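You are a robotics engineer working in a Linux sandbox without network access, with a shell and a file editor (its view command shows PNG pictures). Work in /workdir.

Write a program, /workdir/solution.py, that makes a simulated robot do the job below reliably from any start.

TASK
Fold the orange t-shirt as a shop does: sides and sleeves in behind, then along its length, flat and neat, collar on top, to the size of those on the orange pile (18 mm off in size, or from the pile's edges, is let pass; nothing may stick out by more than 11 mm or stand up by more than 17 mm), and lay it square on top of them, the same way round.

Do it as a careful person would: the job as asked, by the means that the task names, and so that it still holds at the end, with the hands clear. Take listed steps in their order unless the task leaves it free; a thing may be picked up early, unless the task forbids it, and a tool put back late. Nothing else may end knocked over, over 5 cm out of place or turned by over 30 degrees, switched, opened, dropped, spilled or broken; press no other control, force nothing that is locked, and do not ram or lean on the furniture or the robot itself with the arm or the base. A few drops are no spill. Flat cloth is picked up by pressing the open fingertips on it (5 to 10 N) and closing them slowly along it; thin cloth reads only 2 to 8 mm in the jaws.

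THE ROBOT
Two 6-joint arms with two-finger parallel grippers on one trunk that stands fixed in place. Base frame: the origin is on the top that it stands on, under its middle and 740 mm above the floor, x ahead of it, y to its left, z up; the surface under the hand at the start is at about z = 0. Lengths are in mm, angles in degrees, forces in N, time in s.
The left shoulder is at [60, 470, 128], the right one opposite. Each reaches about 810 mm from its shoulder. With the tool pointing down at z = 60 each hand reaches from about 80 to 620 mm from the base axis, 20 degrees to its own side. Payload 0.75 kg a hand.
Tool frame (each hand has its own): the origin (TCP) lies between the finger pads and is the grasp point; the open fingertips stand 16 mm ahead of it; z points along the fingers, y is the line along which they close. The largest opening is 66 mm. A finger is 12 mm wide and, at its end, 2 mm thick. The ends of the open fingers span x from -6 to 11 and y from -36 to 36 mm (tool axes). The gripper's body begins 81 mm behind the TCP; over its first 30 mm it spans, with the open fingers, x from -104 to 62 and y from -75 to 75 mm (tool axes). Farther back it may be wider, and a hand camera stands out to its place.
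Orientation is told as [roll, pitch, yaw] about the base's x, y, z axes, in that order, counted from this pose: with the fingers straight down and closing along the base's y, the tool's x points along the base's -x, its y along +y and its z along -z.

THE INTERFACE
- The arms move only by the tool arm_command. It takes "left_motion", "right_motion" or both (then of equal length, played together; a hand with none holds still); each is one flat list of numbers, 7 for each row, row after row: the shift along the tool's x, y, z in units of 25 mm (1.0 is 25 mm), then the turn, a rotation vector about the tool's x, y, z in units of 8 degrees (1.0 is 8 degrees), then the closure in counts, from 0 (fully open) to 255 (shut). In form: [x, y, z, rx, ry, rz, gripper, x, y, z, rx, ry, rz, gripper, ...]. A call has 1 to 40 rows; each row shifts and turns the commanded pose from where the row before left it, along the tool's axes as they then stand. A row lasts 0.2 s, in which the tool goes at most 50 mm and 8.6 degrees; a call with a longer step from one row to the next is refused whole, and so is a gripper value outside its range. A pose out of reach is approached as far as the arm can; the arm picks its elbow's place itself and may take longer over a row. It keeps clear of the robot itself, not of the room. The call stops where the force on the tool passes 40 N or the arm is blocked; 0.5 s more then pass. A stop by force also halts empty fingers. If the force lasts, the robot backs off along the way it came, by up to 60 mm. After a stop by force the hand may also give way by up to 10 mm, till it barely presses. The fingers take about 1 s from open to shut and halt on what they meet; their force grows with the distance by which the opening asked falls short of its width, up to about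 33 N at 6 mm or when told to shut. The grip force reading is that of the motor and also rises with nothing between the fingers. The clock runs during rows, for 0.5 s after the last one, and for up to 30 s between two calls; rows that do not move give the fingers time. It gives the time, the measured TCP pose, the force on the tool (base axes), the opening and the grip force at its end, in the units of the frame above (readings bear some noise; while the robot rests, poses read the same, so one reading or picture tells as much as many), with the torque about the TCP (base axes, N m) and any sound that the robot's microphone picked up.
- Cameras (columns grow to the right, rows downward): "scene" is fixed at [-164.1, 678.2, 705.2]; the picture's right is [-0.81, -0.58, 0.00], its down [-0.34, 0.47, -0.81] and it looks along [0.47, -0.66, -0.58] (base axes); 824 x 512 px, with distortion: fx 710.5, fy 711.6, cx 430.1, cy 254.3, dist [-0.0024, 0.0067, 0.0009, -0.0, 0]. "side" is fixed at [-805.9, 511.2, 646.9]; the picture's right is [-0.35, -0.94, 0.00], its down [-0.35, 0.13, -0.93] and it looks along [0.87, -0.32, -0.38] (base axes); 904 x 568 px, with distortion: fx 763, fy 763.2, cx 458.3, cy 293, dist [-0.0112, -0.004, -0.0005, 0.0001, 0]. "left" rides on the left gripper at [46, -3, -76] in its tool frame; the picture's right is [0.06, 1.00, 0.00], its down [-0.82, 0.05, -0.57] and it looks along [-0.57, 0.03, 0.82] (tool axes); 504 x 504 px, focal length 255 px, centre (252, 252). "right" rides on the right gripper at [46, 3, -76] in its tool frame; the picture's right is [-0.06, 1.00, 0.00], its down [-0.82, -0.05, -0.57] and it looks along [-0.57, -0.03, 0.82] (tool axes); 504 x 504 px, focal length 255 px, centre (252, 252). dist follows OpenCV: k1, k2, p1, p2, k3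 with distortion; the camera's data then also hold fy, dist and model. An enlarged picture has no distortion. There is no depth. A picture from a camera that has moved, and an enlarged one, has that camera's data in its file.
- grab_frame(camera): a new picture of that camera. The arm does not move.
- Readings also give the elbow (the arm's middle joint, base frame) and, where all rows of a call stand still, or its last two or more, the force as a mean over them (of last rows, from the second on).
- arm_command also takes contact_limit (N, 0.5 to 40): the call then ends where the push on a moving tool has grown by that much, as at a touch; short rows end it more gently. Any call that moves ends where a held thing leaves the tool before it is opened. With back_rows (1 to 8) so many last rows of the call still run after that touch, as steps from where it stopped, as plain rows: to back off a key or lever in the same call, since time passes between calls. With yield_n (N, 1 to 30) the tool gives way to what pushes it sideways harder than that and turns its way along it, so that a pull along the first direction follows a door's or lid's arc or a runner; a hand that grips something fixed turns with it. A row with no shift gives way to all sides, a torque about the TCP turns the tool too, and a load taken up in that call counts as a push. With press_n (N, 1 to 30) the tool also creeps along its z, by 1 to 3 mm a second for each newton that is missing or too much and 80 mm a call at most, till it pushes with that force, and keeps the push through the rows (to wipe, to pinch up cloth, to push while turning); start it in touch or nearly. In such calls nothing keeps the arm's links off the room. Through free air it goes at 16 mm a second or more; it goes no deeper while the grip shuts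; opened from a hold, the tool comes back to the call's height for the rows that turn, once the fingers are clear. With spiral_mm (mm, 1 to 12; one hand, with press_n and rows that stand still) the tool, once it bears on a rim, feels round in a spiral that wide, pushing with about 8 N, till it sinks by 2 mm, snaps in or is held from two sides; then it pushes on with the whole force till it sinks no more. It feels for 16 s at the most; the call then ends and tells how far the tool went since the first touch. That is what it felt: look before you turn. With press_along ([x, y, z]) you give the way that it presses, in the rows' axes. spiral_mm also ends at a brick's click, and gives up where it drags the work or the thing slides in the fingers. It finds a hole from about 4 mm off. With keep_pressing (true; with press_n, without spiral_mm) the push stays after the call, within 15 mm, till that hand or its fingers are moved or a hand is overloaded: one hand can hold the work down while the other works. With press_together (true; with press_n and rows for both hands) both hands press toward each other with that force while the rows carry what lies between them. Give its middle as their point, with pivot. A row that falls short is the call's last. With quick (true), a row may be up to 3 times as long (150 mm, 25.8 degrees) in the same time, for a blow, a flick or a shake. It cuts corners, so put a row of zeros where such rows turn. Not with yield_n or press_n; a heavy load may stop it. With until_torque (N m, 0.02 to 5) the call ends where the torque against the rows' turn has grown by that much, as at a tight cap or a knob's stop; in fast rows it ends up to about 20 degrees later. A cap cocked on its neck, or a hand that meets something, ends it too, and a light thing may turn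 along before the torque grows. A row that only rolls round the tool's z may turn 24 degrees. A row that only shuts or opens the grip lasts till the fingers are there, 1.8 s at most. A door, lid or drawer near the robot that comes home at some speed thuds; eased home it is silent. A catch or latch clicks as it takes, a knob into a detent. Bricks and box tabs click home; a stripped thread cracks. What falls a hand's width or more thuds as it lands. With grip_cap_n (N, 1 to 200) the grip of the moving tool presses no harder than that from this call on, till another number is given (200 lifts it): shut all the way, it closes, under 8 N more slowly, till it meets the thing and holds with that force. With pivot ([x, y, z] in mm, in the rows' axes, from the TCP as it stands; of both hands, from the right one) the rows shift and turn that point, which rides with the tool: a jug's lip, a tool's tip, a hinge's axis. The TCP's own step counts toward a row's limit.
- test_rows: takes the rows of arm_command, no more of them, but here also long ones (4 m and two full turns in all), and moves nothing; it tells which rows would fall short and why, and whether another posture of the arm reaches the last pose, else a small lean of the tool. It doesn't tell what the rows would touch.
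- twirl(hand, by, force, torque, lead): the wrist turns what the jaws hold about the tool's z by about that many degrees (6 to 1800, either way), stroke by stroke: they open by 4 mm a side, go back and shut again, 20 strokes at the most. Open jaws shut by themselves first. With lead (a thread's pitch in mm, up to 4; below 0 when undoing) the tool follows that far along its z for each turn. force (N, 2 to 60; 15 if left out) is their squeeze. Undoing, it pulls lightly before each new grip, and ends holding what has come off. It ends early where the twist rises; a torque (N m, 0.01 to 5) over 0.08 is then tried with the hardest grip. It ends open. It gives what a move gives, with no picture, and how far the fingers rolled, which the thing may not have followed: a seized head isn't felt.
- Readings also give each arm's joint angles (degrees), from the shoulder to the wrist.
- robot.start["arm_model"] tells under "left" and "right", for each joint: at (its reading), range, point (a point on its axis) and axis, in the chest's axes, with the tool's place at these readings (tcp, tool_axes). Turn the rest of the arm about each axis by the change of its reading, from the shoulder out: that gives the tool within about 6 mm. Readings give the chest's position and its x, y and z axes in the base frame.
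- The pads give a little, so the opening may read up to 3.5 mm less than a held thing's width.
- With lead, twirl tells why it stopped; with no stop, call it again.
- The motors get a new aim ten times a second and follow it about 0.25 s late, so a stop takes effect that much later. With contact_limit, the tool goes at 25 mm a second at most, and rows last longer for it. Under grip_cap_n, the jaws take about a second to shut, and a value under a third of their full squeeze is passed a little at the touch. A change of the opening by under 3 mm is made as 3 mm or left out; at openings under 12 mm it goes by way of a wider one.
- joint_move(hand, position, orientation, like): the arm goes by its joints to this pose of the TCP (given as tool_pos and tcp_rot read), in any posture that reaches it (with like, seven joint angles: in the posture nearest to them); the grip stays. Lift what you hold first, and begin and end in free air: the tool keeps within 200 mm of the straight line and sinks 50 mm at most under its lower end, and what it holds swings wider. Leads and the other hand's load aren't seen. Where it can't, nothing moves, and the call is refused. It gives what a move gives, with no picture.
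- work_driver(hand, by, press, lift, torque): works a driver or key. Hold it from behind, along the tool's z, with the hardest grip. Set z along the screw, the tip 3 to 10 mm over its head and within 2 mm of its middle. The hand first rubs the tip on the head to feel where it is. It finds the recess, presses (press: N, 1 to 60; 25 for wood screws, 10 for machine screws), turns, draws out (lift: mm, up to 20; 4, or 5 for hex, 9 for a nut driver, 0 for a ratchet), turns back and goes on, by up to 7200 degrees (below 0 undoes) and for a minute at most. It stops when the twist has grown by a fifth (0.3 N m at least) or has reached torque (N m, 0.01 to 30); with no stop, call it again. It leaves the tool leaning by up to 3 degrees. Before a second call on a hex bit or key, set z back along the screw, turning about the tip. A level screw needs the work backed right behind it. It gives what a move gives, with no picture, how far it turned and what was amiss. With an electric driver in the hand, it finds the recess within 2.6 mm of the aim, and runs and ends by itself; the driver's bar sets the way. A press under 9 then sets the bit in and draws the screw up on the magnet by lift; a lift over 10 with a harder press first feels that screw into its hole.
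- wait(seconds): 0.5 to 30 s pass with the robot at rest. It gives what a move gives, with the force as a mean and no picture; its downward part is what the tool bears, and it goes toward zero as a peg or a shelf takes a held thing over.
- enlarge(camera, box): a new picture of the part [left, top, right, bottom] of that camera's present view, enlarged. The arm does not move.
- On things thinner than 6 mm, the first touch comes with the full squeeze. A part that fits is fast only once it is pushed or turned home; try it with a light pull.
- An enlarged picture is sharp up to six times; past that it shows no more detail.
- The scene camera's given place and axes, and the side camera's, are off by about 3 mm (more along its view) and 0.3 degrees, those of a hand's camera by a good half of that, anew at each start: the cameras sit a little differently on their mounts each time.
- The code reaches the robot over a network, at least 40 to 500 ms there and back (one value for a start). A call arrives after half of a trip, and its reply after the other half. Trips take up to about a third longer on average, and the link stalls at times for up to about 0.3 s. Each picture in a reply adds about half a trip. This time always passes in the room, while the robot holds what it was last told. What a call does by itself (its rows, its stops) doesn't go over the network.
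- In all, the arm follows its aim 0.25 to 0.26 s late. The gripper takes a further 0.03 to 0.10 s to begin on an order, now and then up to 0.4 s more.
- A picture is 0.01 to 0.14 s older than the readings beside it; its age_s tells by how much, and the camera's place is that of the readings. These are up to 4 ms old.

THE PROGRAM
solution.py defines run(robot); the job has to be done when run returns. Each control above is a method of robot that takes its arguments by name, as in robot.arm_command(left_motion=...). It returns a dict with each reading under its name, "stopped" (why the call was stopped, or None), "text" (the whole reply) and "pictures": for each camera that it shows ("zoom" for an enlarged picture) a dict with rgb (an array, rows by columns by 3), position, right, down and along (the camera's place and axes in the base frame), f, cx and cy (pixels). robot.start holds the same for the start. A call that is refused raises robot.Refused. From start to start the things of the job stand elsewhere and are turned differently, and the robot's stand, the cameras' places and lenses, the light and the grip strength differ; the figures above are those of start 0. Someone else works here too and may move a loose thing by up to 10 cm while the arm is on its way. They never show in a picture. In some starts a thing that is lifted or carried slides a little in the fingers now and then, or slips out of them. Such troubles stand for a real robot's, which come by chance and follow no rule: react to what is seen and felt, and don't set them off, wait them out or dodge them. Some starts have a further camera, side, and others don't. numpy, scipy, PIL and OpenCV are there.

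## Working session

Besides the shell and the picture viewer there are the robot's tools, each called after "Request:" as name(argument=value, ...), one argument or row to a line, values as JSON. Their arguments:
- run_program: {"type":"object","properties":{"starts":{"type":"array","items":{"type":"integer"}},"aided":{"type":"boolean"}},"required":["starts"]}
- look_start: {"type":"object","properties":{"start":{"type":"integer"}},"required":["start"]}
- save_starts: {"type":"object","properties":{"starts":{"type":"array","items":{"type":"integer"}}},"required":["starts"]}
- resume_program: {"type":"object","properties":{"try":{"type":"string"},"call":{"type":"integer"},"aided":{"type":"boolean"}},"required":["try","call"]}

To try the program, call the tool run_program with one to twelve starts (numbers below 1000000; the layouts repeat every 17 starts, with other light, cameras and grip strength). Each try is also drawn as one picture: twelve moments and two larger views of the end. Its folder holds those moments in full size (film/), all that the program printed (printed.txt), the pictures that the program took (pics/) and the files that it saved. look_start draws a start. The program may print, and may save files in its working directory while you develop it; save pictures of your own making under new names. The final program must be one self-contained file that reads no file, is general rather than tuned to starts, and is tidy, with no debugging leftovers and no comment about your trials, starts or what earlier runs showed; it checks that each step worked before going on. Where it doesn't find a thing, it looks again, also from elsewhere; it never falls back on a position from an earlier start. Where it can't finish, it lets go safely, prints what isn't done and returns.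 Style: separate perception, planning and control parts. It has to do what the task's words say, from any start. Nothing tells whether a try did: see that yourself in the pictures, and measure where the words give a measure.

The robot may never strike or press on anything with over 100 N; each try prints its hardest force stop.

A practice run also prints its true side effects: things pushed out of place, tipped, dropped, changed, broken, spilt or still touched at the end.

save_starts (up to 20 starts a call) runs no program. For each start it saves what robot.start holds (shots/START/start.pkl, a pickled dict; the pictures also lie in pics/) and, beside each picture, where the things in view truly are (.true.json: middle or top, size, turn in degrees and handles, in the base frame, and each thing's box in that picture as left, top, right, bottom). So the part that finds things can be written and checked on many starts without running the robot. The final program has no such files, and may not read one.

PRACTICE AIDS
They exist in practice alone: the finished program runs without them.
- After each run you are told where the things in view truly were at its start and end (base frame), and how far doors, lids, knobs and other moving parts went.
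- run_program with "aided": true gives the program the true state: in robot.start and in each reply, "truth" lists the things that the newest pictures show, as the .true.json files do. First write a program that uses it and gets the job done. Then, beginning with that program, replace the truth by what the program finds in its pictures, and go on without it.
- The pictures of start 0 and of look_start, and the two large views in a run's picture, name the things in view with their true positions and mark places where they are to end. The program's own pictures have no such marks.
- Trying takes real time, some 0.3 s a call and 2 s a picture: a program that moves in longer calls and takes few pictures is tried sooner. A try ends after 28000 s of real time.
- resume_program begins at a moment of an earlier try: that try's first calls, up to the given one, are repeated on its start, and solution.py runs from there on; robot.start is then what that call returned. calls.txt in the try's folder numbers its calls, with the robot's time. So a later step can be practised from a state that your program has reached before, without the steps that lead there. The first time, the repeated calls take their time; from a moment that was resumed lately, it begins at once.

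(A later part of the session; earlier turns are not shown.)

```bash
cd /workdir && ls -la . src dev && wc -l src/*.py dev/e5.py && cat dev/e5.py
```

```text
.:
total 72
drwxr-xr-x  8 agent agent  4096 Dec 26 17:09 .
drwxr-xr-x 22 root  root   4096 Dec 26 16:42 ..
drwxr-xr-x  2 agent agent  4096 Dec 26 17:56 dev
drwxr-xr-x  2 agent agent  4096 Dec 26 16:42 pics
drwxr-xr-x 31 agent agent  4096 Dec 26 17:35 runs
drwxr-xr-x 31 agent agent  4096 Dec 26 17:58 shots
-rw-r--r--  1 agent agent 38042 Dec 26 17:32 solution.py
drwxr-xr-x  2 agent agent  4096 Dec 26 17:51 src
drwxr-xr-x  3 agent agent  4096 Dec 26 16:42 start0

dev:
total 100
drwxr-xr-x 2 agent agent  4096 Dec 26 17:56 .
drwxr-xr-x 8 agent agent  4096 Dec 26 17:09 ..
-rw-r--r-- 1 agent agent  4060 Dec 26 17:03 ba.py
-rwxr-xr-x 1 agent agent   127 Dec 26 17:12 build.sh
-rw-r--r-- 1 agent agent  2907 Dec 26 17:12 common.py
-rw-r--r-- 1 agent agent  1056 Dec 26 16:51 e1.py
-rw-r--r-- 1 agent agent  1511 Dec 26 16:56 e2.py
-rw-r--r-- 1 agent agent  1866 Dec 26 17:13 e3.py
-rw-r--r-- 1 agent agent   559 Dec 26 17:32 e4.py
-rw-r--r-- 1 agent agent 15608 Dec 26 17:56 e5.py
-rw-r--r-- 1 agent agent  1060 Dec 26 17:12 env.py
-rw-r--r-- 1 agent agent  2227 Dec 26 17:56 fake.py
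-rw-r--r-- 1 agent agent  2386 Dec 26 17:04 fit1.py
-rw-r--r-- 1 agent agent  1202 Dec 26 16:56 kin.py
-rw-r--r-- 1 agent agent  2537 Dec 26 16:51 lib0.py
-rw-r--r-- 1 agent agent  1422 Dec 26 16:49 ortho.py
-rw-r--r-- 1 agent agent  2025 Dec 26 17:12 rec.py
-rw-r--r-- 1 agent agent   528 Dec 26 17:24 sheet.py
-rw-r--r-- 1 agent agent   603 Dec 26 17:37 surv.py
-rw-r--r-- 1 agent agent   342 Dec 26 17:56 variants.py
-rw-r--r-- 1 agent agent  5569 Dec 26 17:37 worlds.pkl

src:
total 88
drwxr-xr-x 2 agent agent  4096 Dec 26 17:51 .
drwxr-xr-x 8 agent agent  4096 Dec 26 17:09 ..
-rw-r--r-- 1 agent agent   659 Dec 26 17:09 00_head.py
-rw-r--r-- 1 agent agent  5751 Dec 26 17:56 10_geometry.py
-rw-r--r-- 1 agent agent  9540 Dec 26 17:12 20_camera.py
-rw-r--r-- 1 agent agent  3985 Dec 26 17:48 30_map.py
-rw-r--r-- 1 agent agent  6325 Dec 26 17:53 35_pile.py
-rw-r--r-- 1 agent agent  7484 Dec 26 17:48 40_shirt.py
-rw-r--r-- 1 agent agent 11817 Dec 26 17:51 50_armplan.py
-rw-r--r-- 1 agent agent  2181 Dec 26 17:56 52_routes.py
-rw-r--r-- 1 agent agent  7795 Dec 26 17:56 55_site.py
-rw-r--r-- 1 agent agent  5867 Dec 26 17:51 70_rig.py
-rw-r--r-- 1 agent agent  4017 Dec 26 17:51 75_skills.py
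   23 src/00_head.py
  161 src/10_geometry.py
  205 src/20_camera.py
   75 src/30_map.py
  124 src/35_pile.py
  139 src/40_shirt.py
  242 src/50_armplan.py
   43 src/52_routes.py
  134 src/55_site.py
  116 src/70_rig.py
   84 src/75_skills.py
  260 dev/e5.py
 1606 total

class Job:
    def __init__(self, robot):
        self.rig = Rig(robot)
        self.hands = Handler(self.rig)
        self.reach = Reach()

    def survey(self):
        rig, used = self.rig, {hand: [] for hand in HANDS}
        overview = self.hands.look_at(at_height(np.mgrid[-20:800:80, -600:601:80].reshape(2, -1).T, 0.0), 3, used=used)
        near, shirt = find_pile_and_shirt(overview)
        close = self.hands.look_at(np.vstack([spots_around(shirt, 20.0, 30.0, 30.0), spots_around([near], 150.0, 35.0)]), 3, used=used)
        fixed = [View(name, picture, rig.calibration) for name, picture in rig.robot.start["pictures"].items() if name not in HANDS]
        trace("calib", calibrate(rig.calibration, overview + close + fixed)); rig.robot.extra['cal']=rig.calibration.values
        self.pile = measure_pile(overview + close, near)
        self.site = Site(find_table(overview + close), self.pile, self.reach)
        trace("pile", self.pile.centre, bearing(self.pile.ahead), self.pile.length, self.pile.width, self.pile.height); rig.robot.extra['pile']=vars(self.pile)
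        return TopView(close, pile=self.pile)

    def inspect(self, places, tag, rounds=2):
        used = {hand: [] for hand in HANDS}
        views = self.hands.look_at(spots_around(places, 70.0, 0.0, 55.0), rounds, used=used)
        top = TopView(views, pile=self.pile)
        trace("inspect", tag, len(views)); truth()
        return top

    def handle(self, pinches, routes_for, opening, turns=None, wish=None):
        """plan; returns (cost, paths)"""
        starts = {hand: pinch.options(hand) for hand, pinch in pinches.items()}
        if not all(starts.values()):
            return None, np.inf
        return plan_carry(routes_for, starts, np.zeros(len(next(iter(routes_for.values())))) if turns is None else turns, wish)

    def pinch_alone(self, hand, pinch):
        options = pinch.options(hand)
        if not options:
            raise Trouble("out of reach")
        axes = leaned(*options[0][1:])
        self.hands.pinch({hand: (pinch.point - TIP * axes[:, 2], axes)}, V['opening'])

    def draw_out(self, hand):
        line = self.site.for_drawing_out(hand)
        tip, start = self.hands.start_of(hand)
        end = at_height(line.point(490.0, 0.0), 75.0)
        routes, _ = laying_routes({hand: tip}, {hand: end}, line.ahead, 555.0, run_up=-65.0)
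        turns = ease(np.linspace(0, 1.6, len(routes[hand]))) * wrap(bearing(end - SHOULDER[hand]) - start[0][2]) * 0.7
        paths, cost = plan_carry(routes, {hand: start}, turns)
        trace("draw", hand, line.centre, bearing(line.ahead), cost)
        self.hands.carry(paths, speed=48.0)
        other = OTHER[hand]
        views = self.hands.look_at(spots_around(line.point(np.arange(0, 200, 40.0), 0.0), 90.0), hands=[other])
        top = TopView(views, pile=self.pile); trace("tail",len(views)); truth()
        outline = Outline.of(top)
        sharp, pointing = outline.sharpness()
        tip = self.rig.tip(hand)
        k = (norm(outline.points - tip[:2]) + 0.15 * sharp - 1000 * ~outline.real).argmax()
        self.pinch_alone(other, Pinch(at_height(outline.points[k] - 13.0 * pointing[k], 0.0), bearing(pointing[k]) + 90, 90.0))

    def shake_out(self, top):
        outline = Outline.of(top)
        sharp, pointing = outline.sharpness()
        score = 0.5 * sharp + norm(outline.points - outline.points.mean(0)) - 1000 * ~outline.real
        peaks = np.nonzero(score == ndimage.maximum_filter1d(score, 15, mode="wrap"))[0]
        options = []
        for k in peaks:
            pinch = Pinch(at_height(outline.points[k] - 13.0 * pointing[k], 0.0), bearing(pointing[k]) + 90, 90.0)
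            crowd = self.site.crowding(pinch.point[None], 45.0, 25.0)
            options += [(score[k] - 6 * pinch.cost(hand) - 15 * crowd, hand, pinch) for hand in HANDS]
        _, hand, pinch = max(options, key=lambda option: option[0])
        self.pinch_alone(hand, pinch)
        self.draw_out(hand)
        for _ in range(V['regrasp']):
            self.hands.let_go([hand])
            self.rig.travel({hand: parked(hand)})
            hand = OTHER[hand]
            self.draw_out(hand)
        tips, starts = ({h: self.hands.start_of(h)[k] for h in HANDS} for k in (0, 1))
        span = norm(self.rig.tip("left") - self.rig.tip("right")) + 8.0
        frame = self.site.for_shaking_out(span)
        across = left_of(frame.ahead) * np.sign(frame.ahead[0]) * span / 2
        ends = {h: self.site.above(frame.centre + SIDE[h] * across, 10.0) for h in HANDS}
        routes, turns = laying_routes(tips, ends, frame.ahead, 335.0)
        paths, cost = plan_carry(routes, starts, turns)
        trace("shake", span, frame.centre, bearing(frame.ahead), cost)
        self.hands.carry(paths, speed=45.0)
        self.hands.let_go()
        return np.vstack([frame.point(-depth, np.linspace(-1, 1, 9) * (span / 2 - 0.4 * depth)) for depth in (0, 100, 200, 300)])

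    def lay_flat(self, matcher, frame, part):
        edge, grip = (np.array([199.0, 130.0]), SHOULDER_GRIP) if part == "collar" else (HEM_CORNER, HEM_GRIP)
        points = {side: at_height(matcher.edge_near(frame, mirrored(edge, side)) + mirrored(grip - edge, side) @ frame.axes(), 0.0)
                  for side in (1, -1)}
        flip = -1 if matcher.face_up(frame) else 1
        options = []
        for hand in HANDS:
            sides = {hand: 1, OTHER[hand]: -1}
            pinches = {h: Pinch(points[side], bearing(frame.ahead)) for h, side in sides.items()}
            crossed = max(abs(wrap(bearing(points[sides["left"]] - points[sides["right"]]) - 90.0)) - 80.0, 0) / 10.0
            goal, cost = self.site.for_flat_shirt(hand if flip > 0 else OTHER[hand], grip)
            options.append((cost + crossed ** 2 + sum(pinch.cost(h) for h, pinch in pinches.items()), sides, pinches, goal))
        cost, sides, pinches, goal = min(options, key=lambda option: option[0])
        ends = {h: at_height(goal.point(*mirrored(grip - [0, 3], side * flip)), 9.0) for h, side in sides.items()}
        for run_up in (50.0, 20.0, -10.0):
            routes, turns = laying_routes({h: pinch.point for h, pinch in pinches.items()}, ends, goal.ahead * np.sign(grip[0]),
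                                          hanging_depth(grip), run_up)
            paths, effort = self.handle(pinches, routes, V['opening'], turns)
            if effort < IMPOSSIBLE / 50:
                break
        trace("lay", part, flip, cost, goal.centre, bearing(goal.ahead), run_up, effort)
        if paths is None: raise Trouble("no way")
        self.hands.pinch({h: (path.tcp[0], path.axes[0]) for h, path in paths.items()}, V['opening'])
        self.hands.carry(paths, speed=42.0)
        if V['release'] == 'touch':
            self.hands.settle(paths, 11.0)
        self.hands.let_go()
        return goal.point(*np.vstack([PATTERN.points[::10], 0.5 * PATTERN.points[::20]]).T)

    def spread(self, top):
        lays = 0
        for attempt in range(7):
            matcher = PatternMatcher(top)
            fits = {part: matcher.fit(part) for part in ("whole", "collar", "hem")}
            frame, support = fits["whole"]
            trace("fits", *[x for p, (f, s) in fits.items() for x in (p, 100*s, matcher.face_up(f))], 'sleeves', *[100*matcher.support(frame, ("sleeve", k), 14) for k in (1, -1)])
            good = matcher.support(frame, "whole", 16.0) > 0.85 and not matcher.face_up(frame)
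            if good and lays >= len(V['holds']) or lays >= 4:
                return matcher, frame
            wish = V['holds'][lays] if lays < len(V['holds']) else ("hem" if last == "collar" else "collar")
            usable = [p for p in ("collar", "hem") if matcher.support(fits[p][0], p, 9.0 if p == "collar" else 18.0) > 0.85]
            try:
                if usable:
                    last = wish if wish in usable else usable[0]
                    places = self.lay_flat(matcher, fits[last][0], last)
                    lays += 1
                else:
                    places = self.shake_out(top)
            except Trouble as trouble:
                trace("trouble", trouble)
                self.hands.let_go()
                places = spots_around([[330.0, 0.0]], 300.0)
            top = self.inspect(places, "spread")
        raise Trouble("not spread")

    def fold(self, starts, ends, heights, closing, opening, leeway=30.0):
        """starts/ends: list of 3D points"""
        options = []
        for order in itertools.permutations(HANDS, len(starts)):
            pinches = {h: Pinch(p, closing, leeway) for h, p in zip(order, starts)}
            routes = {h: folding_route(p, q, z) for h, p, q, z in zip(order, starts, ends, heights)}
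            paths, cost = self.handle(pinches, routes, opening)
            options.append((cost, paths))
        cost, paths = min(options, key=lambda option: option[0])
        trace("fold", cost, list(paths or []), *starts, *ends)
        if cost > IMPOSSIBLE: raise Trouble("fold out of reach")
        self.hands.pinch({h: (path.tcp[0], path.axes[0]) for h, path in paths.items()}, opening)
        self.hands.carry(paths, speed=28.0)
        self.hands.settle(paths, 4.0)
        trace("placed", *[x for h,p in paths.items() for x in (h,self.hands.aim_error(h,(p.tcp[-1],p.axes[-1])),tilt_and_spin(p.axes[-1])[0])])
        self.hands.let_go()

    def fold_side(self, matcher, frame, side):
        half = 104.0
        edge, grip = {'mid': (np.array([151.0, 203.0]), SLEEVE_GRIP), 'tip': (SLEEVE_TIP, SLEEVE_TIP + [-4, -14])}[V['top']]
        starts, ends, heights = [], [], []
        for e, g in ((HEM_CORNER, HEM_GRIP), (edge, grip)):
            point = matcher.edge_near(frame, mirrored(e, side)) + mirrored(g - e, side) @ frame.axes()
            starts.append(at_height(point, 0.0))
            ends.append(at_height(frame.point(g[0], side * (2 * half - g[1] + 10.0)), 13.0))
            heights.append(0.75 * (g[1] - half))
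        closing = bearing(frame.ahead) + V['close']
        if V['side'] == 'two':
            self.fold(starts, ends, heights, closing, V['opening'], 45.0)
        else:
            order = (0, 1) if V['side'] == 'hemfirst' else (1, 0)
            k = order[0]
            self.fold([starts[k]], [ends[k]], [heights[k]], closing, V['opening'], 45.0)
            m = PatternMatcher(self.inspect(frame.point(*PATTERN.points[::10].T), "half", 1))
            k = order[1]; e, g = ((HEM_CORNER, HEM_GRIP), (edge, grip))[k]
            start = at_height(m.edge_near(frame, mirrored(e, side)) + mirrored(g - e, side) @ frame.axes(), 0.0)
            self.fold([start], [ends[k]], [heights[k]], closing, V['opening'], 45.0)

    def extent(self, top, frame):
        local = frame.local(Outline.of(top).points)
        return local

    def run(self):
        matcher, frame = self.spread(self.survey())
        for side in (1, -1):
            self.fold_side(matcher, frame, side)
            top = self.inspect(frame.point(*PATTERN.points[::10].T), "side")
            matcher = PatternMatcher(top)
            if side == 1: frame = matcher.refine(frame, "whole")
        local = self.extent(top, frame)
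        middle = np.abs(local[:, 1]) < 85
        hem, neck = np.median(local[middle & (local[:, 0] < -150), 0]), np.percentile(local[middle & (local[:, 0] > 150), 0], 95)
        def edges(v):
            near = np.abs(local[:, 0] - v) < 25
            return np.median(local[near & (local[:, 1] > 0), 1]), np.median(local[near & (local[:, 1] < 0), 1])
        trace("strip", hem, neck, *[np.array(edges(v)) for v in (-190, -100, 0, 100, 165)])
        (hl, hr), (tl, tr) = edges(hem + 45), edges(165)
        if V['length'] == 'hem':
            starts = [at_height(frame.point(hem + 12, u), 0.0) for u in (hl - 24, hr + 24)]
            ends = [at_height(frame.point(neck - 15 - 22, (tl + tr) / 2 + k * ((hl - hr) / 2 - 24)), 24.0) for k in (1, -1)]
        else:
            starts = [at_height(frame.point(neck - 26, u), 0.0) for u in (tl - 24, tr + 24)]
            ends = [at_height(frame.point(hem + 22, (hl + hr) / 2 + k * ((tl - tr) / 2 - 24)), 22.0) for k in (1, -1)]
        self.fold(starts, ends, [175.0] * 2, bearing(frame.ahead), max(V['opening'], 30.0))
        way = 1.0 if V['length'] == 'hem' else -1.0
        area = frame.point(way * np.array([0, 0, 230, 230, 115]), np.array([100, -100, 100, -100, 0]))
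        top = self.inspect(area, "packet")
        local = self.extent(top, frame) * [way, way]
        middle = np.abs(local[:, 1]) < 30
        back, front = np.median(local[middle & (local[:, 0] < 100), 0]), np.median(local[middle & (local[:, 0] > 100), 0])
        left, right = edges(110)
        trace("packet", back, front, local[:, 0].max(), left, right, local[:, 1].max(), local[:, 1].min())
        ahead, u = frame.ahead * way, (left + right) / 2
        packet = Box(frame.centre + ahead * (back + front) / 2 + left_of(ahead) * u, ahead, front - back, left - right)
        pile = self.pile
        end = 1.0 if V['carry'] == 'collar' else -1.0
        inset = 14.0
        point = at_height(packet.point(end * (packet.length / 2 - inset), 0.0), 0.0)
        depth = packet.length - inset - 8
        goal = at_height(pile.point(end * (-pile.length / 2 + depth - 3), 0.0), pile.height + 16.0)
        drawn = end * pile.ahead
        peel = -end * packet.ahead
        flip = V['length'] == 'hem'
        if flip and end < 0: pass
        hang = at_height(point[:2] + peel * depth * 0.8, depth + 40)
        over = at_height(goal[:2] - drawn * (depth + 5), pile.height + depth + 45)
        route = np.vstack([np.linspace(point, hang, 8), np.linspace(hang, over, 12)[1:], np.linspace(over, over - 35 * UP, 3)[1:], np.linspace(over - 35 * UP, goal, 10)[1:]])
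        angle = wrap(bearing(drawn) - bearing(peel if flip else -peel))
        options = []
        for hand, a in itertools.product(HANDS, (angle, angle - 360 * np.sign(angle))):
            if abs(a) > 260: continue
            turns = np.r_[np.zeros(7), ease(np.linspace(0, 1, 12)) * a, np.full(11, a)]
            wish = np.vstack([np.zeros((21, 2)), np.linspace(0, 1, 9)[:, None] * -drawn * V['lean']])
            for cost, tilt, spin in Pinch(point, bearing(packet.ahead), 8.0).options(hand):
                path, effort = carry_path(hand, route, spin + turns, tilt, wish=wish)
                options.append((cost + effort + abs(a) / 100, hand, path, a))
        cost, hand, path, a = min(options, key=lambda option: option[0])
        trace("stack", cost, hand, a, point, goal, tilt_and_spin(path.axes[-1])[0])
        self.hands.pinch({hand: (path.tcp[0], path.axes[0])}, 40.0)
        self.hands.carry({hand: Path(path.tcp[:19], path.axes[:19])}, speed=35.0, rest=2)
        for c in self.rig.robot.start['pictures']:
            if c != hand: self.rig.look(c)
        self.hands.carry({hand: Path(path.tcp[18:], path.axes[18:])}, speed=25.0)
        self.hands.settle({hand: path}, 3.0)
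        self.hands.let_go(opening=45.0)
        self.inspect(pile.corners(), "final")

BASE=dict(regrasp=1,opening=26.0,holds=['collar'],release='air',top='mid',side='two',close=90.0,length='hem',carry='collar',lean=40.0)
def experiment(rec):
    global trace, truth, V
    trace=rec.note
    def truth():
        t=[t for t in (rec.truth or []) if t['name']=='orange t-shirt']
        if t: rec.note('truth',np.array(t[0]['own_corners']+[t[0]['neck']]),100*t[0]['lies_open'],t[0]['top_z'])
    key=round(float(np.sum(np.array(rec.start['pictures']['scene']['position'])*[1,7,31])),1)
    V={**BASE,**VARIANTS.get(key,{})}; trace(VARIANTS.get(key))
    Job(rec).run()
```

```bash
cd /workdir && cat src/00_head.py src/10_geometry.py src/20_camera.py
```

```text
"""Spread a crumpled t-shirt, fold it as a shop does and lay it square on the pile.

Lengths are in mm and angles in degrees, in the robot's base frame; the table is z = 0.
The parts are: geometry, perception, planning, control, and the job that ties them together.
"""
import itertools
from dataclasses import dataclass

import cv2
import numpy as np
from scipy import ndimage
from scipy.spatial import cKDTree
from scipy.spatial.transform import Rotation

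HANDS = ("left", "right")
SIDE = {"left": 1.0, "right": -1.0}
OTHER = {"left": "right", "right": "left"}
UP = np.array([0.0, 0.0, 1.0])


class Trouble(Exception):
    """A step could not be done."""


# =============================================================================
# Geometry
# =============================================================================

SHOULDER = {"left": np.array([60.0, 470.0, 128.0]), "right": np.array([60.0, -470.0, 128.0])}
UPPER_ARM, FOREARM, HAND_LENGTH, ARM_KINK = 305.9, 300.0, 200.0, 11.31
JOINT_LOW = np.array([-74.0, -98.0, 24.0, -165.0, 8.0, -168.0])
JOINT_HIGH = np.array([74.0, 66.0, 165.0, 165.0, 120.0, 168.0])
TIP = 16.0                                   # the fingertips stand this far ahead of the TCP
TOOL_DOWN = np.diag([-1.0, 1.0, -1.0])


def norm(v):
    return np.linalg.norm(v, axis=-1)


def unit(v):
    v = np.asarray(v, float)
    return v / np.maximum(norm(v), 1e-9)[..., None]


def heading(degrees):
    angle = np.radians(degrees)
    return np.stack([np.cos(angle), np.sin(angle)], -1)


def bearing(v):
    v = np.asarray(v, float)
    return np.degrees(np.arctan2(v[..., 1], v[..., 0]))


def wrap(degrees):
    return (degrees + 180.0) % 360.0 - 180.0


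def left_of(v):
    return np.stack([-v[..., 1], v[..., 0]], -1)


def at_height(xy, z):
    xy = np.asarray(xy, float)
    return np.concatenate([xy[..., :2], np.broadcast_to(z, xy.shape[:-1])[..., None]], -1)


def turn(axis, degrees):
    """Rotation matrices about the x (0), y (1) or z (2) axis."""
    angle = np.radians(np.asarray(degrees, float))
    i, j = (axis + 1) % 3, (axis + 2) % 3
    matrix = np.zeros(angle.shape + (3, 3))
    matrix[..., axis, axis] = 1.0
    matrix[..., i, i] = matrix[..., j, j] = np.cos(angle)
    matrix[..., j, i] = np.sin(angle)
    matrix[..., i, j] = -np.sin(angle)
    return matrix


def from_rotvec(degrees):
    return Rotation.from_rotvec(np.radians(degrees)).as_matrix()


def to_rotvec(matrix):
    return np.degrees(Rotation.from_matrix(matrix).as_rotvec())


def tool_axes(pointing, closing):
    """Tool axes (as columns) with the fingers along `pointing`, closing along `closing`."""
    z = unit(pointing)
    y = unit(closing - z * np.sum(z * closing, -1, keepdims=True))
    z = np.broadcast_to(z, y.shape)
    return np.stack([np.cross(y, z), y, z], -1)


def arm_points(hand, joints):
    """Elbow, wrist, TCP and tool axes for these joint angles."""
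    q = np.moveaxis(np.asarray(joints, float), -1, 0)
    base = turn(2, q[0])
    elbow = SHOULDER[hand] + UPPER_ARM * (base @ turn(1, q[1] + ARM_KINK))[..., 2]
    forearm = base @ turn(1, q[1] + q[2])
    wrist = elbow + FOREARM * forearm[..., 2]
    axes = forearm @ turn(2, q[3]) @ turn(1, q[4]) @ turn(2, q[5])
    return elbow, wrist, wrist + HAND_LENGTH * axes[..., 2], axes


def forward(hand, joints):
    return arm_points(hand, joints)[2:]


def inverse(hand, tcp, axes):
    """Joint angles for a tool pose, elbow up; out of reach the elbow comes out straight."""
    wrist = tcp - HAND_LENGTH * axes[..., 2] - SHOULDER[hand]
    reach = np.clip(norm(wrist), 20.0, UPPER_ARM + FOREARM)
    slope = np.degrees(np.arctan2(norm(wrist[..., :2]), wrist[..., 2]))

    def corner(near, far):
        cosine = (near ** 2 + reach ** 2 - far ** 2) / (2 * near * reach)
        return np.degrees(np.arccos(np.clip(cosine, -1, 1)))

    upper, lower = slope - corner(UPPER_ARM, FOREARM), slope + corner(FOREARM, UPPER_ARM)
    swing = bearing(wrist)
    m = np.swapaxes(turn(2, swing) @ turn(1, lower), -1, -2) @ axes
    return np.stack([swing, upper - ARM_KINK, lower - upper + ARM_KINK,
                     np.degrees(np.arctan2(m[..., 1, 2], m[..., 0, 2])),
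                     np.degrees(np.arccos(np.clip(m[..., 2, 2], -1, 1))),
                     np.degrees(np.arctan2(m[..., 2, 1], -m[..., 2, 0]))], -1)


def joint_slack(joints):
    """How far the tightest joint is from its end; negative where the pose can't be had."""
    return np.minimum(joints - JOINT_LOW, JOINT_HIGH - joints).min(-1)


def ease(share):
    share = np.clip(share, 0.0, 1.0)
    return share * share * (3 - 2 * share)


def depth_inside(polygon, points):
    """Signed distance of points from the sides of a convex, anticlockwise polygon."""
    inward = left_of(unit(np.roll(polygon, -1, 0) - polygon))
    return (np.asarray(points)[..., :2] @ inward.T - np.sum(polygon * inward, -1)).min(-1)


def resample(line, count):
    """Evenly spaced points along a polyline."""
    line = np.asarray(line, float)
    run = np.r_[0.0, np.cumsum(norm(np.diff(line, axis=0)))]
    stops = np.linspace(0.0, run[-1], count)
    return np.column_stack([np.interp(stops, run, column) for column in line.T])


def spots_around(points, margin, z=0.0, step=45.0):
    """A raster of spots that covers these places and a margin round them."""
    points = np.asarray(points, float).reshape(-1, np.shape(points)[-1])[:, :2]
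    low, high = points.min(0) - margin, points.max(0) + margin
    spots = np.mgrid[low[0]:high[0] + step:step, low[1]:high[1] + step:step].reshape(2, -1).T
    return at_height(spots[cKDTree(points).query(spots)[0] <= margin], z)


@dataclass
class Box:
    """A rectangle on the table; `ahead` is the unit vector along its length."""
    centre: np.ndarray
    ahead: np.ndarray
    length: float
    width: float

    def point(self, along, across):
        along, across = np.asarray(along, float), np.asarray(across, float)
        return self.centre + along[..., None] * self.ahead + across[..., None] * left_of(self.ahead)

    def axes(self):
        return np.array([self.ahead, left_of(self.ahead)])

    def local(self, points):
        return (np.asarray(points)[..., :2] - self.centre) @ self.axes().T

    def corners(self, margin=0.0):
        return self.point(np.array([1, -1, -1, 1]) * (self.length / 2 + margin),
                          np.array([1, 1, -1, -1]) * (self.width / 2 + margin))


# =============================================================================
# Perception: cameras
# =============================================================================

class Grid:
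    """A top-down raster of the table: rows run along -x and columns along -y."""

    def __init__(self, low, high, step):
        self.step = float(step)
        self.corner = np.array(high, float)
        self.shape = tuple(np.ceil((self.corner - low) / step).astype(int) + 1)

    def to_table(self, pixels):
        return self.corner - np.asarray(pixels, float)[..., ::-1] * self.step

    def to_pixels(self, points):
        return ((self.corner - np.asarray(points)[..., :2]) / self.step)[..., ::-1]

    def points(self):
        rows, columns = np.indices(self.shape)
        return self.to_table(np.stack([columns, rows], -1))

    def fill(self, polygon):
        mask = np.zeros(self.shape, np.uint8)
        cv2.fillPoly(mask, [np.round(self.to_pixels(polygon) * 16).astype(np.int32)], 1, shift=4)
        return mask > 0

    def sample(self, image, points):
        column, row = np.moveaxis(self.to_pixels(points), -1, 0)
        return ndimage.map_coordinates(image.astype(np.float32), [row, column], order=1, mode="nearest")

    def disc(self, radius):
        size = 2 * int(round(radius / self.step)) + 1
        return cv2.getStructuringElement(cv2.MORPH_ELLIPSE, (size, size))

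    def morph(self, mask, operation, radius):
        return cv2.morphologyEx(mask.astype(np.uint8), operation, self.disc(radius)) > 0


def is_orange(rgb):
    red, green, blue = np.moveaxis(cv2.GaussianBlur(rgb, (0, 0), 0.6).astype(np.float32), -1, 0)
    return (red > 1.42 * green) & (red > 2.0 * blue) & (red - blue > 24)


def is_dark(rgb):
    return (cv2.GaussianBlur(rgb, (0, 0), 0.8).max(-1) < 62) & ~is_orange(rgb)


class Calibration:
    """Corrections for the arms' joint readings and for each camera's mount."""
    JOINT_SPREAD = np.array([1.0, 0.6, 0.6, 2.5, 2.0, 2.5])
    HAND_MOUNT_SPREAD = np.array([1.5, 1.5, 1.5, 0.15, 0.15, 0.15])
    FIXED_MOUNT_SPREAD = np.array([3.0, 3.0, 3.0, 0.3, 0.3, 0.3])

    def __init__(self, start):
        self.cameras = list(HANDS) + [name for name in start["pictures"] if name not in HANDS]
        self.spread = np.array([self.JOINT_SPREAD] * 2 + [self.HAND_MOUNT_SPREAD] * 2
                               + [self.FIXED_MOUNT_SPREAD] * (len(self.cameras) - 2))
        self.values = np.zeros_like(self.spread)
        self.mounts = {}
        for hand in HANDS:
            tcp, axes = read_pose(start, hand)
            position, camera = told_pose(start["pictures"][hand])
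            self.mounts[hand] = axes.T @ (position - tcp), axes.T @ camera

    def joint_offsets(self, hand):
        return self.values[HANDS.index(hand)]

    def camera_on_tool(self, hand, tcp, axes):
        shift, mount = self.mounts[hand]
        return tcp + axes @ shift, axes @ mount

    def camera_pose(self, name, position, axes):
        """The true place and axes of a camera, from those that it tells."""
        if name in HANDS:
            shift, mount = self.mounts[name]
            tool = axes @ mount.T
            joints = inverse(name, position - tool @ shift, tool)
            position, axes = self.camera_on_tool(name, *forward(name, joints + self.joint_offsets(name)))
        error = self.values[2 + self.cameras.index(name)]
        return position + axes @ error[:3], axes @ from_rotvec(error[3:])


def read_pose(reading, hand):
    rotation = Rotation.from_euler("xyz", reading[hand + "_tcp_rot"], degrees=True).as_matrix()
    return np.array(reading[hand + "_tool_pos"], float), rotation @ TOOL_DOWN


def told_pose(picture):
    axes = np.column_stack([picture["right"], picture["down"], picture["along"]])
    return np.array(picture["position"], float), Rotation.from_matrix(axes).as_matrix()


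class View:
    """One picture, with the camera that took it."""

    def __init__(self, name, picture, calibration):
        self.name = name
        self.rgb = np.ascontiguousarray(picture["rgb"], np.uint8)
        self.focal = np.array([picture["f"], picture.get("fy", picture["f"])], float)
        self.middle = np.array([picture["cx"], picture["cy"]], float) - 0.5
        self.whole = self.rgb.shape[:2] == (504, 504) and self.focal[0] < 300
        self.told = told_pose(picture)
        if "dist" in picture:
            matrix = np.array([[self.focal[0], 0, self.middle[0]], [0, self.focal[1], self.middle[1]], [0, 0, 1]])
            self.rgb = cv2.undistort(self.rgb, matrix, np.array(picture["dist"], float))
        self.recalibrate(calibration)

    def recalibrate(self, calibration):
        self.position, self.axes = calibration.camera_pose(self.name, *self.told)

    def project(self, points):
        local = (points - self.position) @ self.axes
        pixels = local[..., :2] / np.maximum(local[..., 2:], 1e-3) * self.focal + self.middle
        return np.clip(pixels, -1e4, 1e4)

    def rays(self, pixels):
        flat = (np.asarray(pixels, float) - self.middle) / self.focal
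        return unit(at_height(flat, 1.0) @ self.axes.T)

    def on_plane(self, pixels, z):
        rays = self.rays(pixels)
        return (self.position + rays * ((z - self.position[2]) / np.minimum(rays[..., 2:], -1e-3)))[..., :2]

    def top_down(self, image, grid, z, outside=0):
        """An image of this view as it falls on the plane at height z."""
        pixels = self.project(at_height(grid.points(), z)).astype(np.float32)
        return cv2.remap(image, pixels, None, cv2.INTER_LINEAR, borderValue=outside)


def cloth_features(view, height=35.0):
    """SIFT features on the cloth in a top-down copy of the view: places, descriptors, camera rays."""
    spots = np.argwhere(is_orange(view.rgb))[::7, ::-1]
    places = view.on_plane(spots, height)
    places = places[norm(places - [250.0, 0.0]) < 750]
    if len(places) < 100:
        return None
    grid = Grid(places.min(0) - 30, places.max(0) + 30, 1.2)
    image = view.top_down(view.rgb, grid, height)
    mask = cv2.dilate(cv2.morphologyEx(is_orange(image).astype(np.uint8), cv2.MORPH_CLOSE,
                                       np.ones((51, 51), np.uint8)), grid.disc(3))
    mask[grid.morph(grid.morph(is_dark(image), cv2.MORPH_OPEN, 14), cv2.MORPH_DILATE, 12)] = 0
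    grey = image[..., 0] // 2 + image[..., 1] // 2
    sift = cv2.SIFT_create(contrastThreshold=0.008, edgeThreshold=8)
    points = list({point.pt: point for point in sift.detect(grey, mask) if point.size >= 2.6}.values())
    if len(points) < 10:
        return None
    for point in points:
        point.angle = 0.0
    points, descriptors = sift.compute(grey, points)
    places = grid.to_table([point.pt for point in points])
    descriptors = np.sqrt(descriptors / np.maximum(descriptors.sum(1, keepdims=True), 1e-6))
    return places, descriptors, unit(at_height(places, height) - view.position) @ view.axes


def match_features(first, second, most=40):
    """Index pairs of features that look alike and lie near each other."""
    likeness = first[1] @ second[1].T
    likeness[norm(first[0][:, None] - second[0]) > 110] = 0.0
    best = likeness.argmax(1)
    runner_up, winner = np.sqrt(np.maximum(2 - 2 * np.sort(likeness, 1)[:, -2:].T, 1e-9))
    good = (likeness.argmax(0)[best] == np.arange(len(best))) & (winner < 0.75 * runner_up) & (winner < 0.5)
    chosen = np.nonzero(good)[0]
    chosen = chosen[np.argsort((winner / runner_up)[chosen])[:most]]
    return (chosen, best[chosen]) if len(chosen) >= 6 else None


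def calibrate(calibration, views):
    """Fit the corrections so that all views agree on the cloth; returns the share of matches that do."""
    features = [cloth_features(view) for view in views]
    index, rays = [], []
    for i, j in itertools.combinations([k for k, found in enumerate(features) if found], 2):
        pair = match_features(features[i], features[j])
        if pair:
            index += [(i, j)] * len(pair[0])
            rays.append(np.stack([features[i][2][pair[0]], features[j][2][pair[1]]], 1))
    if len(index) < 60:
        return 0.0
    index, rays = np.array(index), np.concatenate(rays)

    def mismatch(values):
        calibration.values = values.reshape(-1, 6)
        poses = [calibration.camera_pose(view.name, *view.told) for view in views]
        origin, axes = (np.array(part)[index] for part in zip(*poses))
        ray = np.einsum("nkij,nkj->nki", axes, rays)
        slope = ray[..., :2] / ray[..., 2:]
        hit = origin[..., :2] + slope * (35.0 - origin[..., 2:])
        gap, parallax = hit[:, 0] - hit[:, 1], slope[:, 0] - slope[:, 1]
        rise = -np.sum(gap * parallax, 1) / (np.sum(parallax ** 2, 1) + 50.0 ** -2)
        return np.column_stack([gap + parallax * rise[:, None], rise / 50.0])

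    values, spread = calibration.values.ravel().copy(), calibration.spread.ravel()
    for scale in (40, 25, 15, 8, 5, 3, 2, 2, 2):
        error = mismatch(values)
        weight = np.repeat(0.35 / (1 + (norm(error) / scale) ** 2), 3)
        slopes = np.column_stack([(mismatch(values + step) - error).ravel() / 0.01
                                  for step in 0.01 * np.eye(len(values))]) * weight[:, None]
        values = values - np.linalg.solve(slopes.T @ slopes + np.diag(spread ** -2.0),
                                          slopes.T @ (error.ravel() * weight) + values / spread ** 2)
    agreement = np.mean(norm(mismatch(values)) < 3.0)
    for view in views:
        view.recalibrate(calibration)
    return agreement
```

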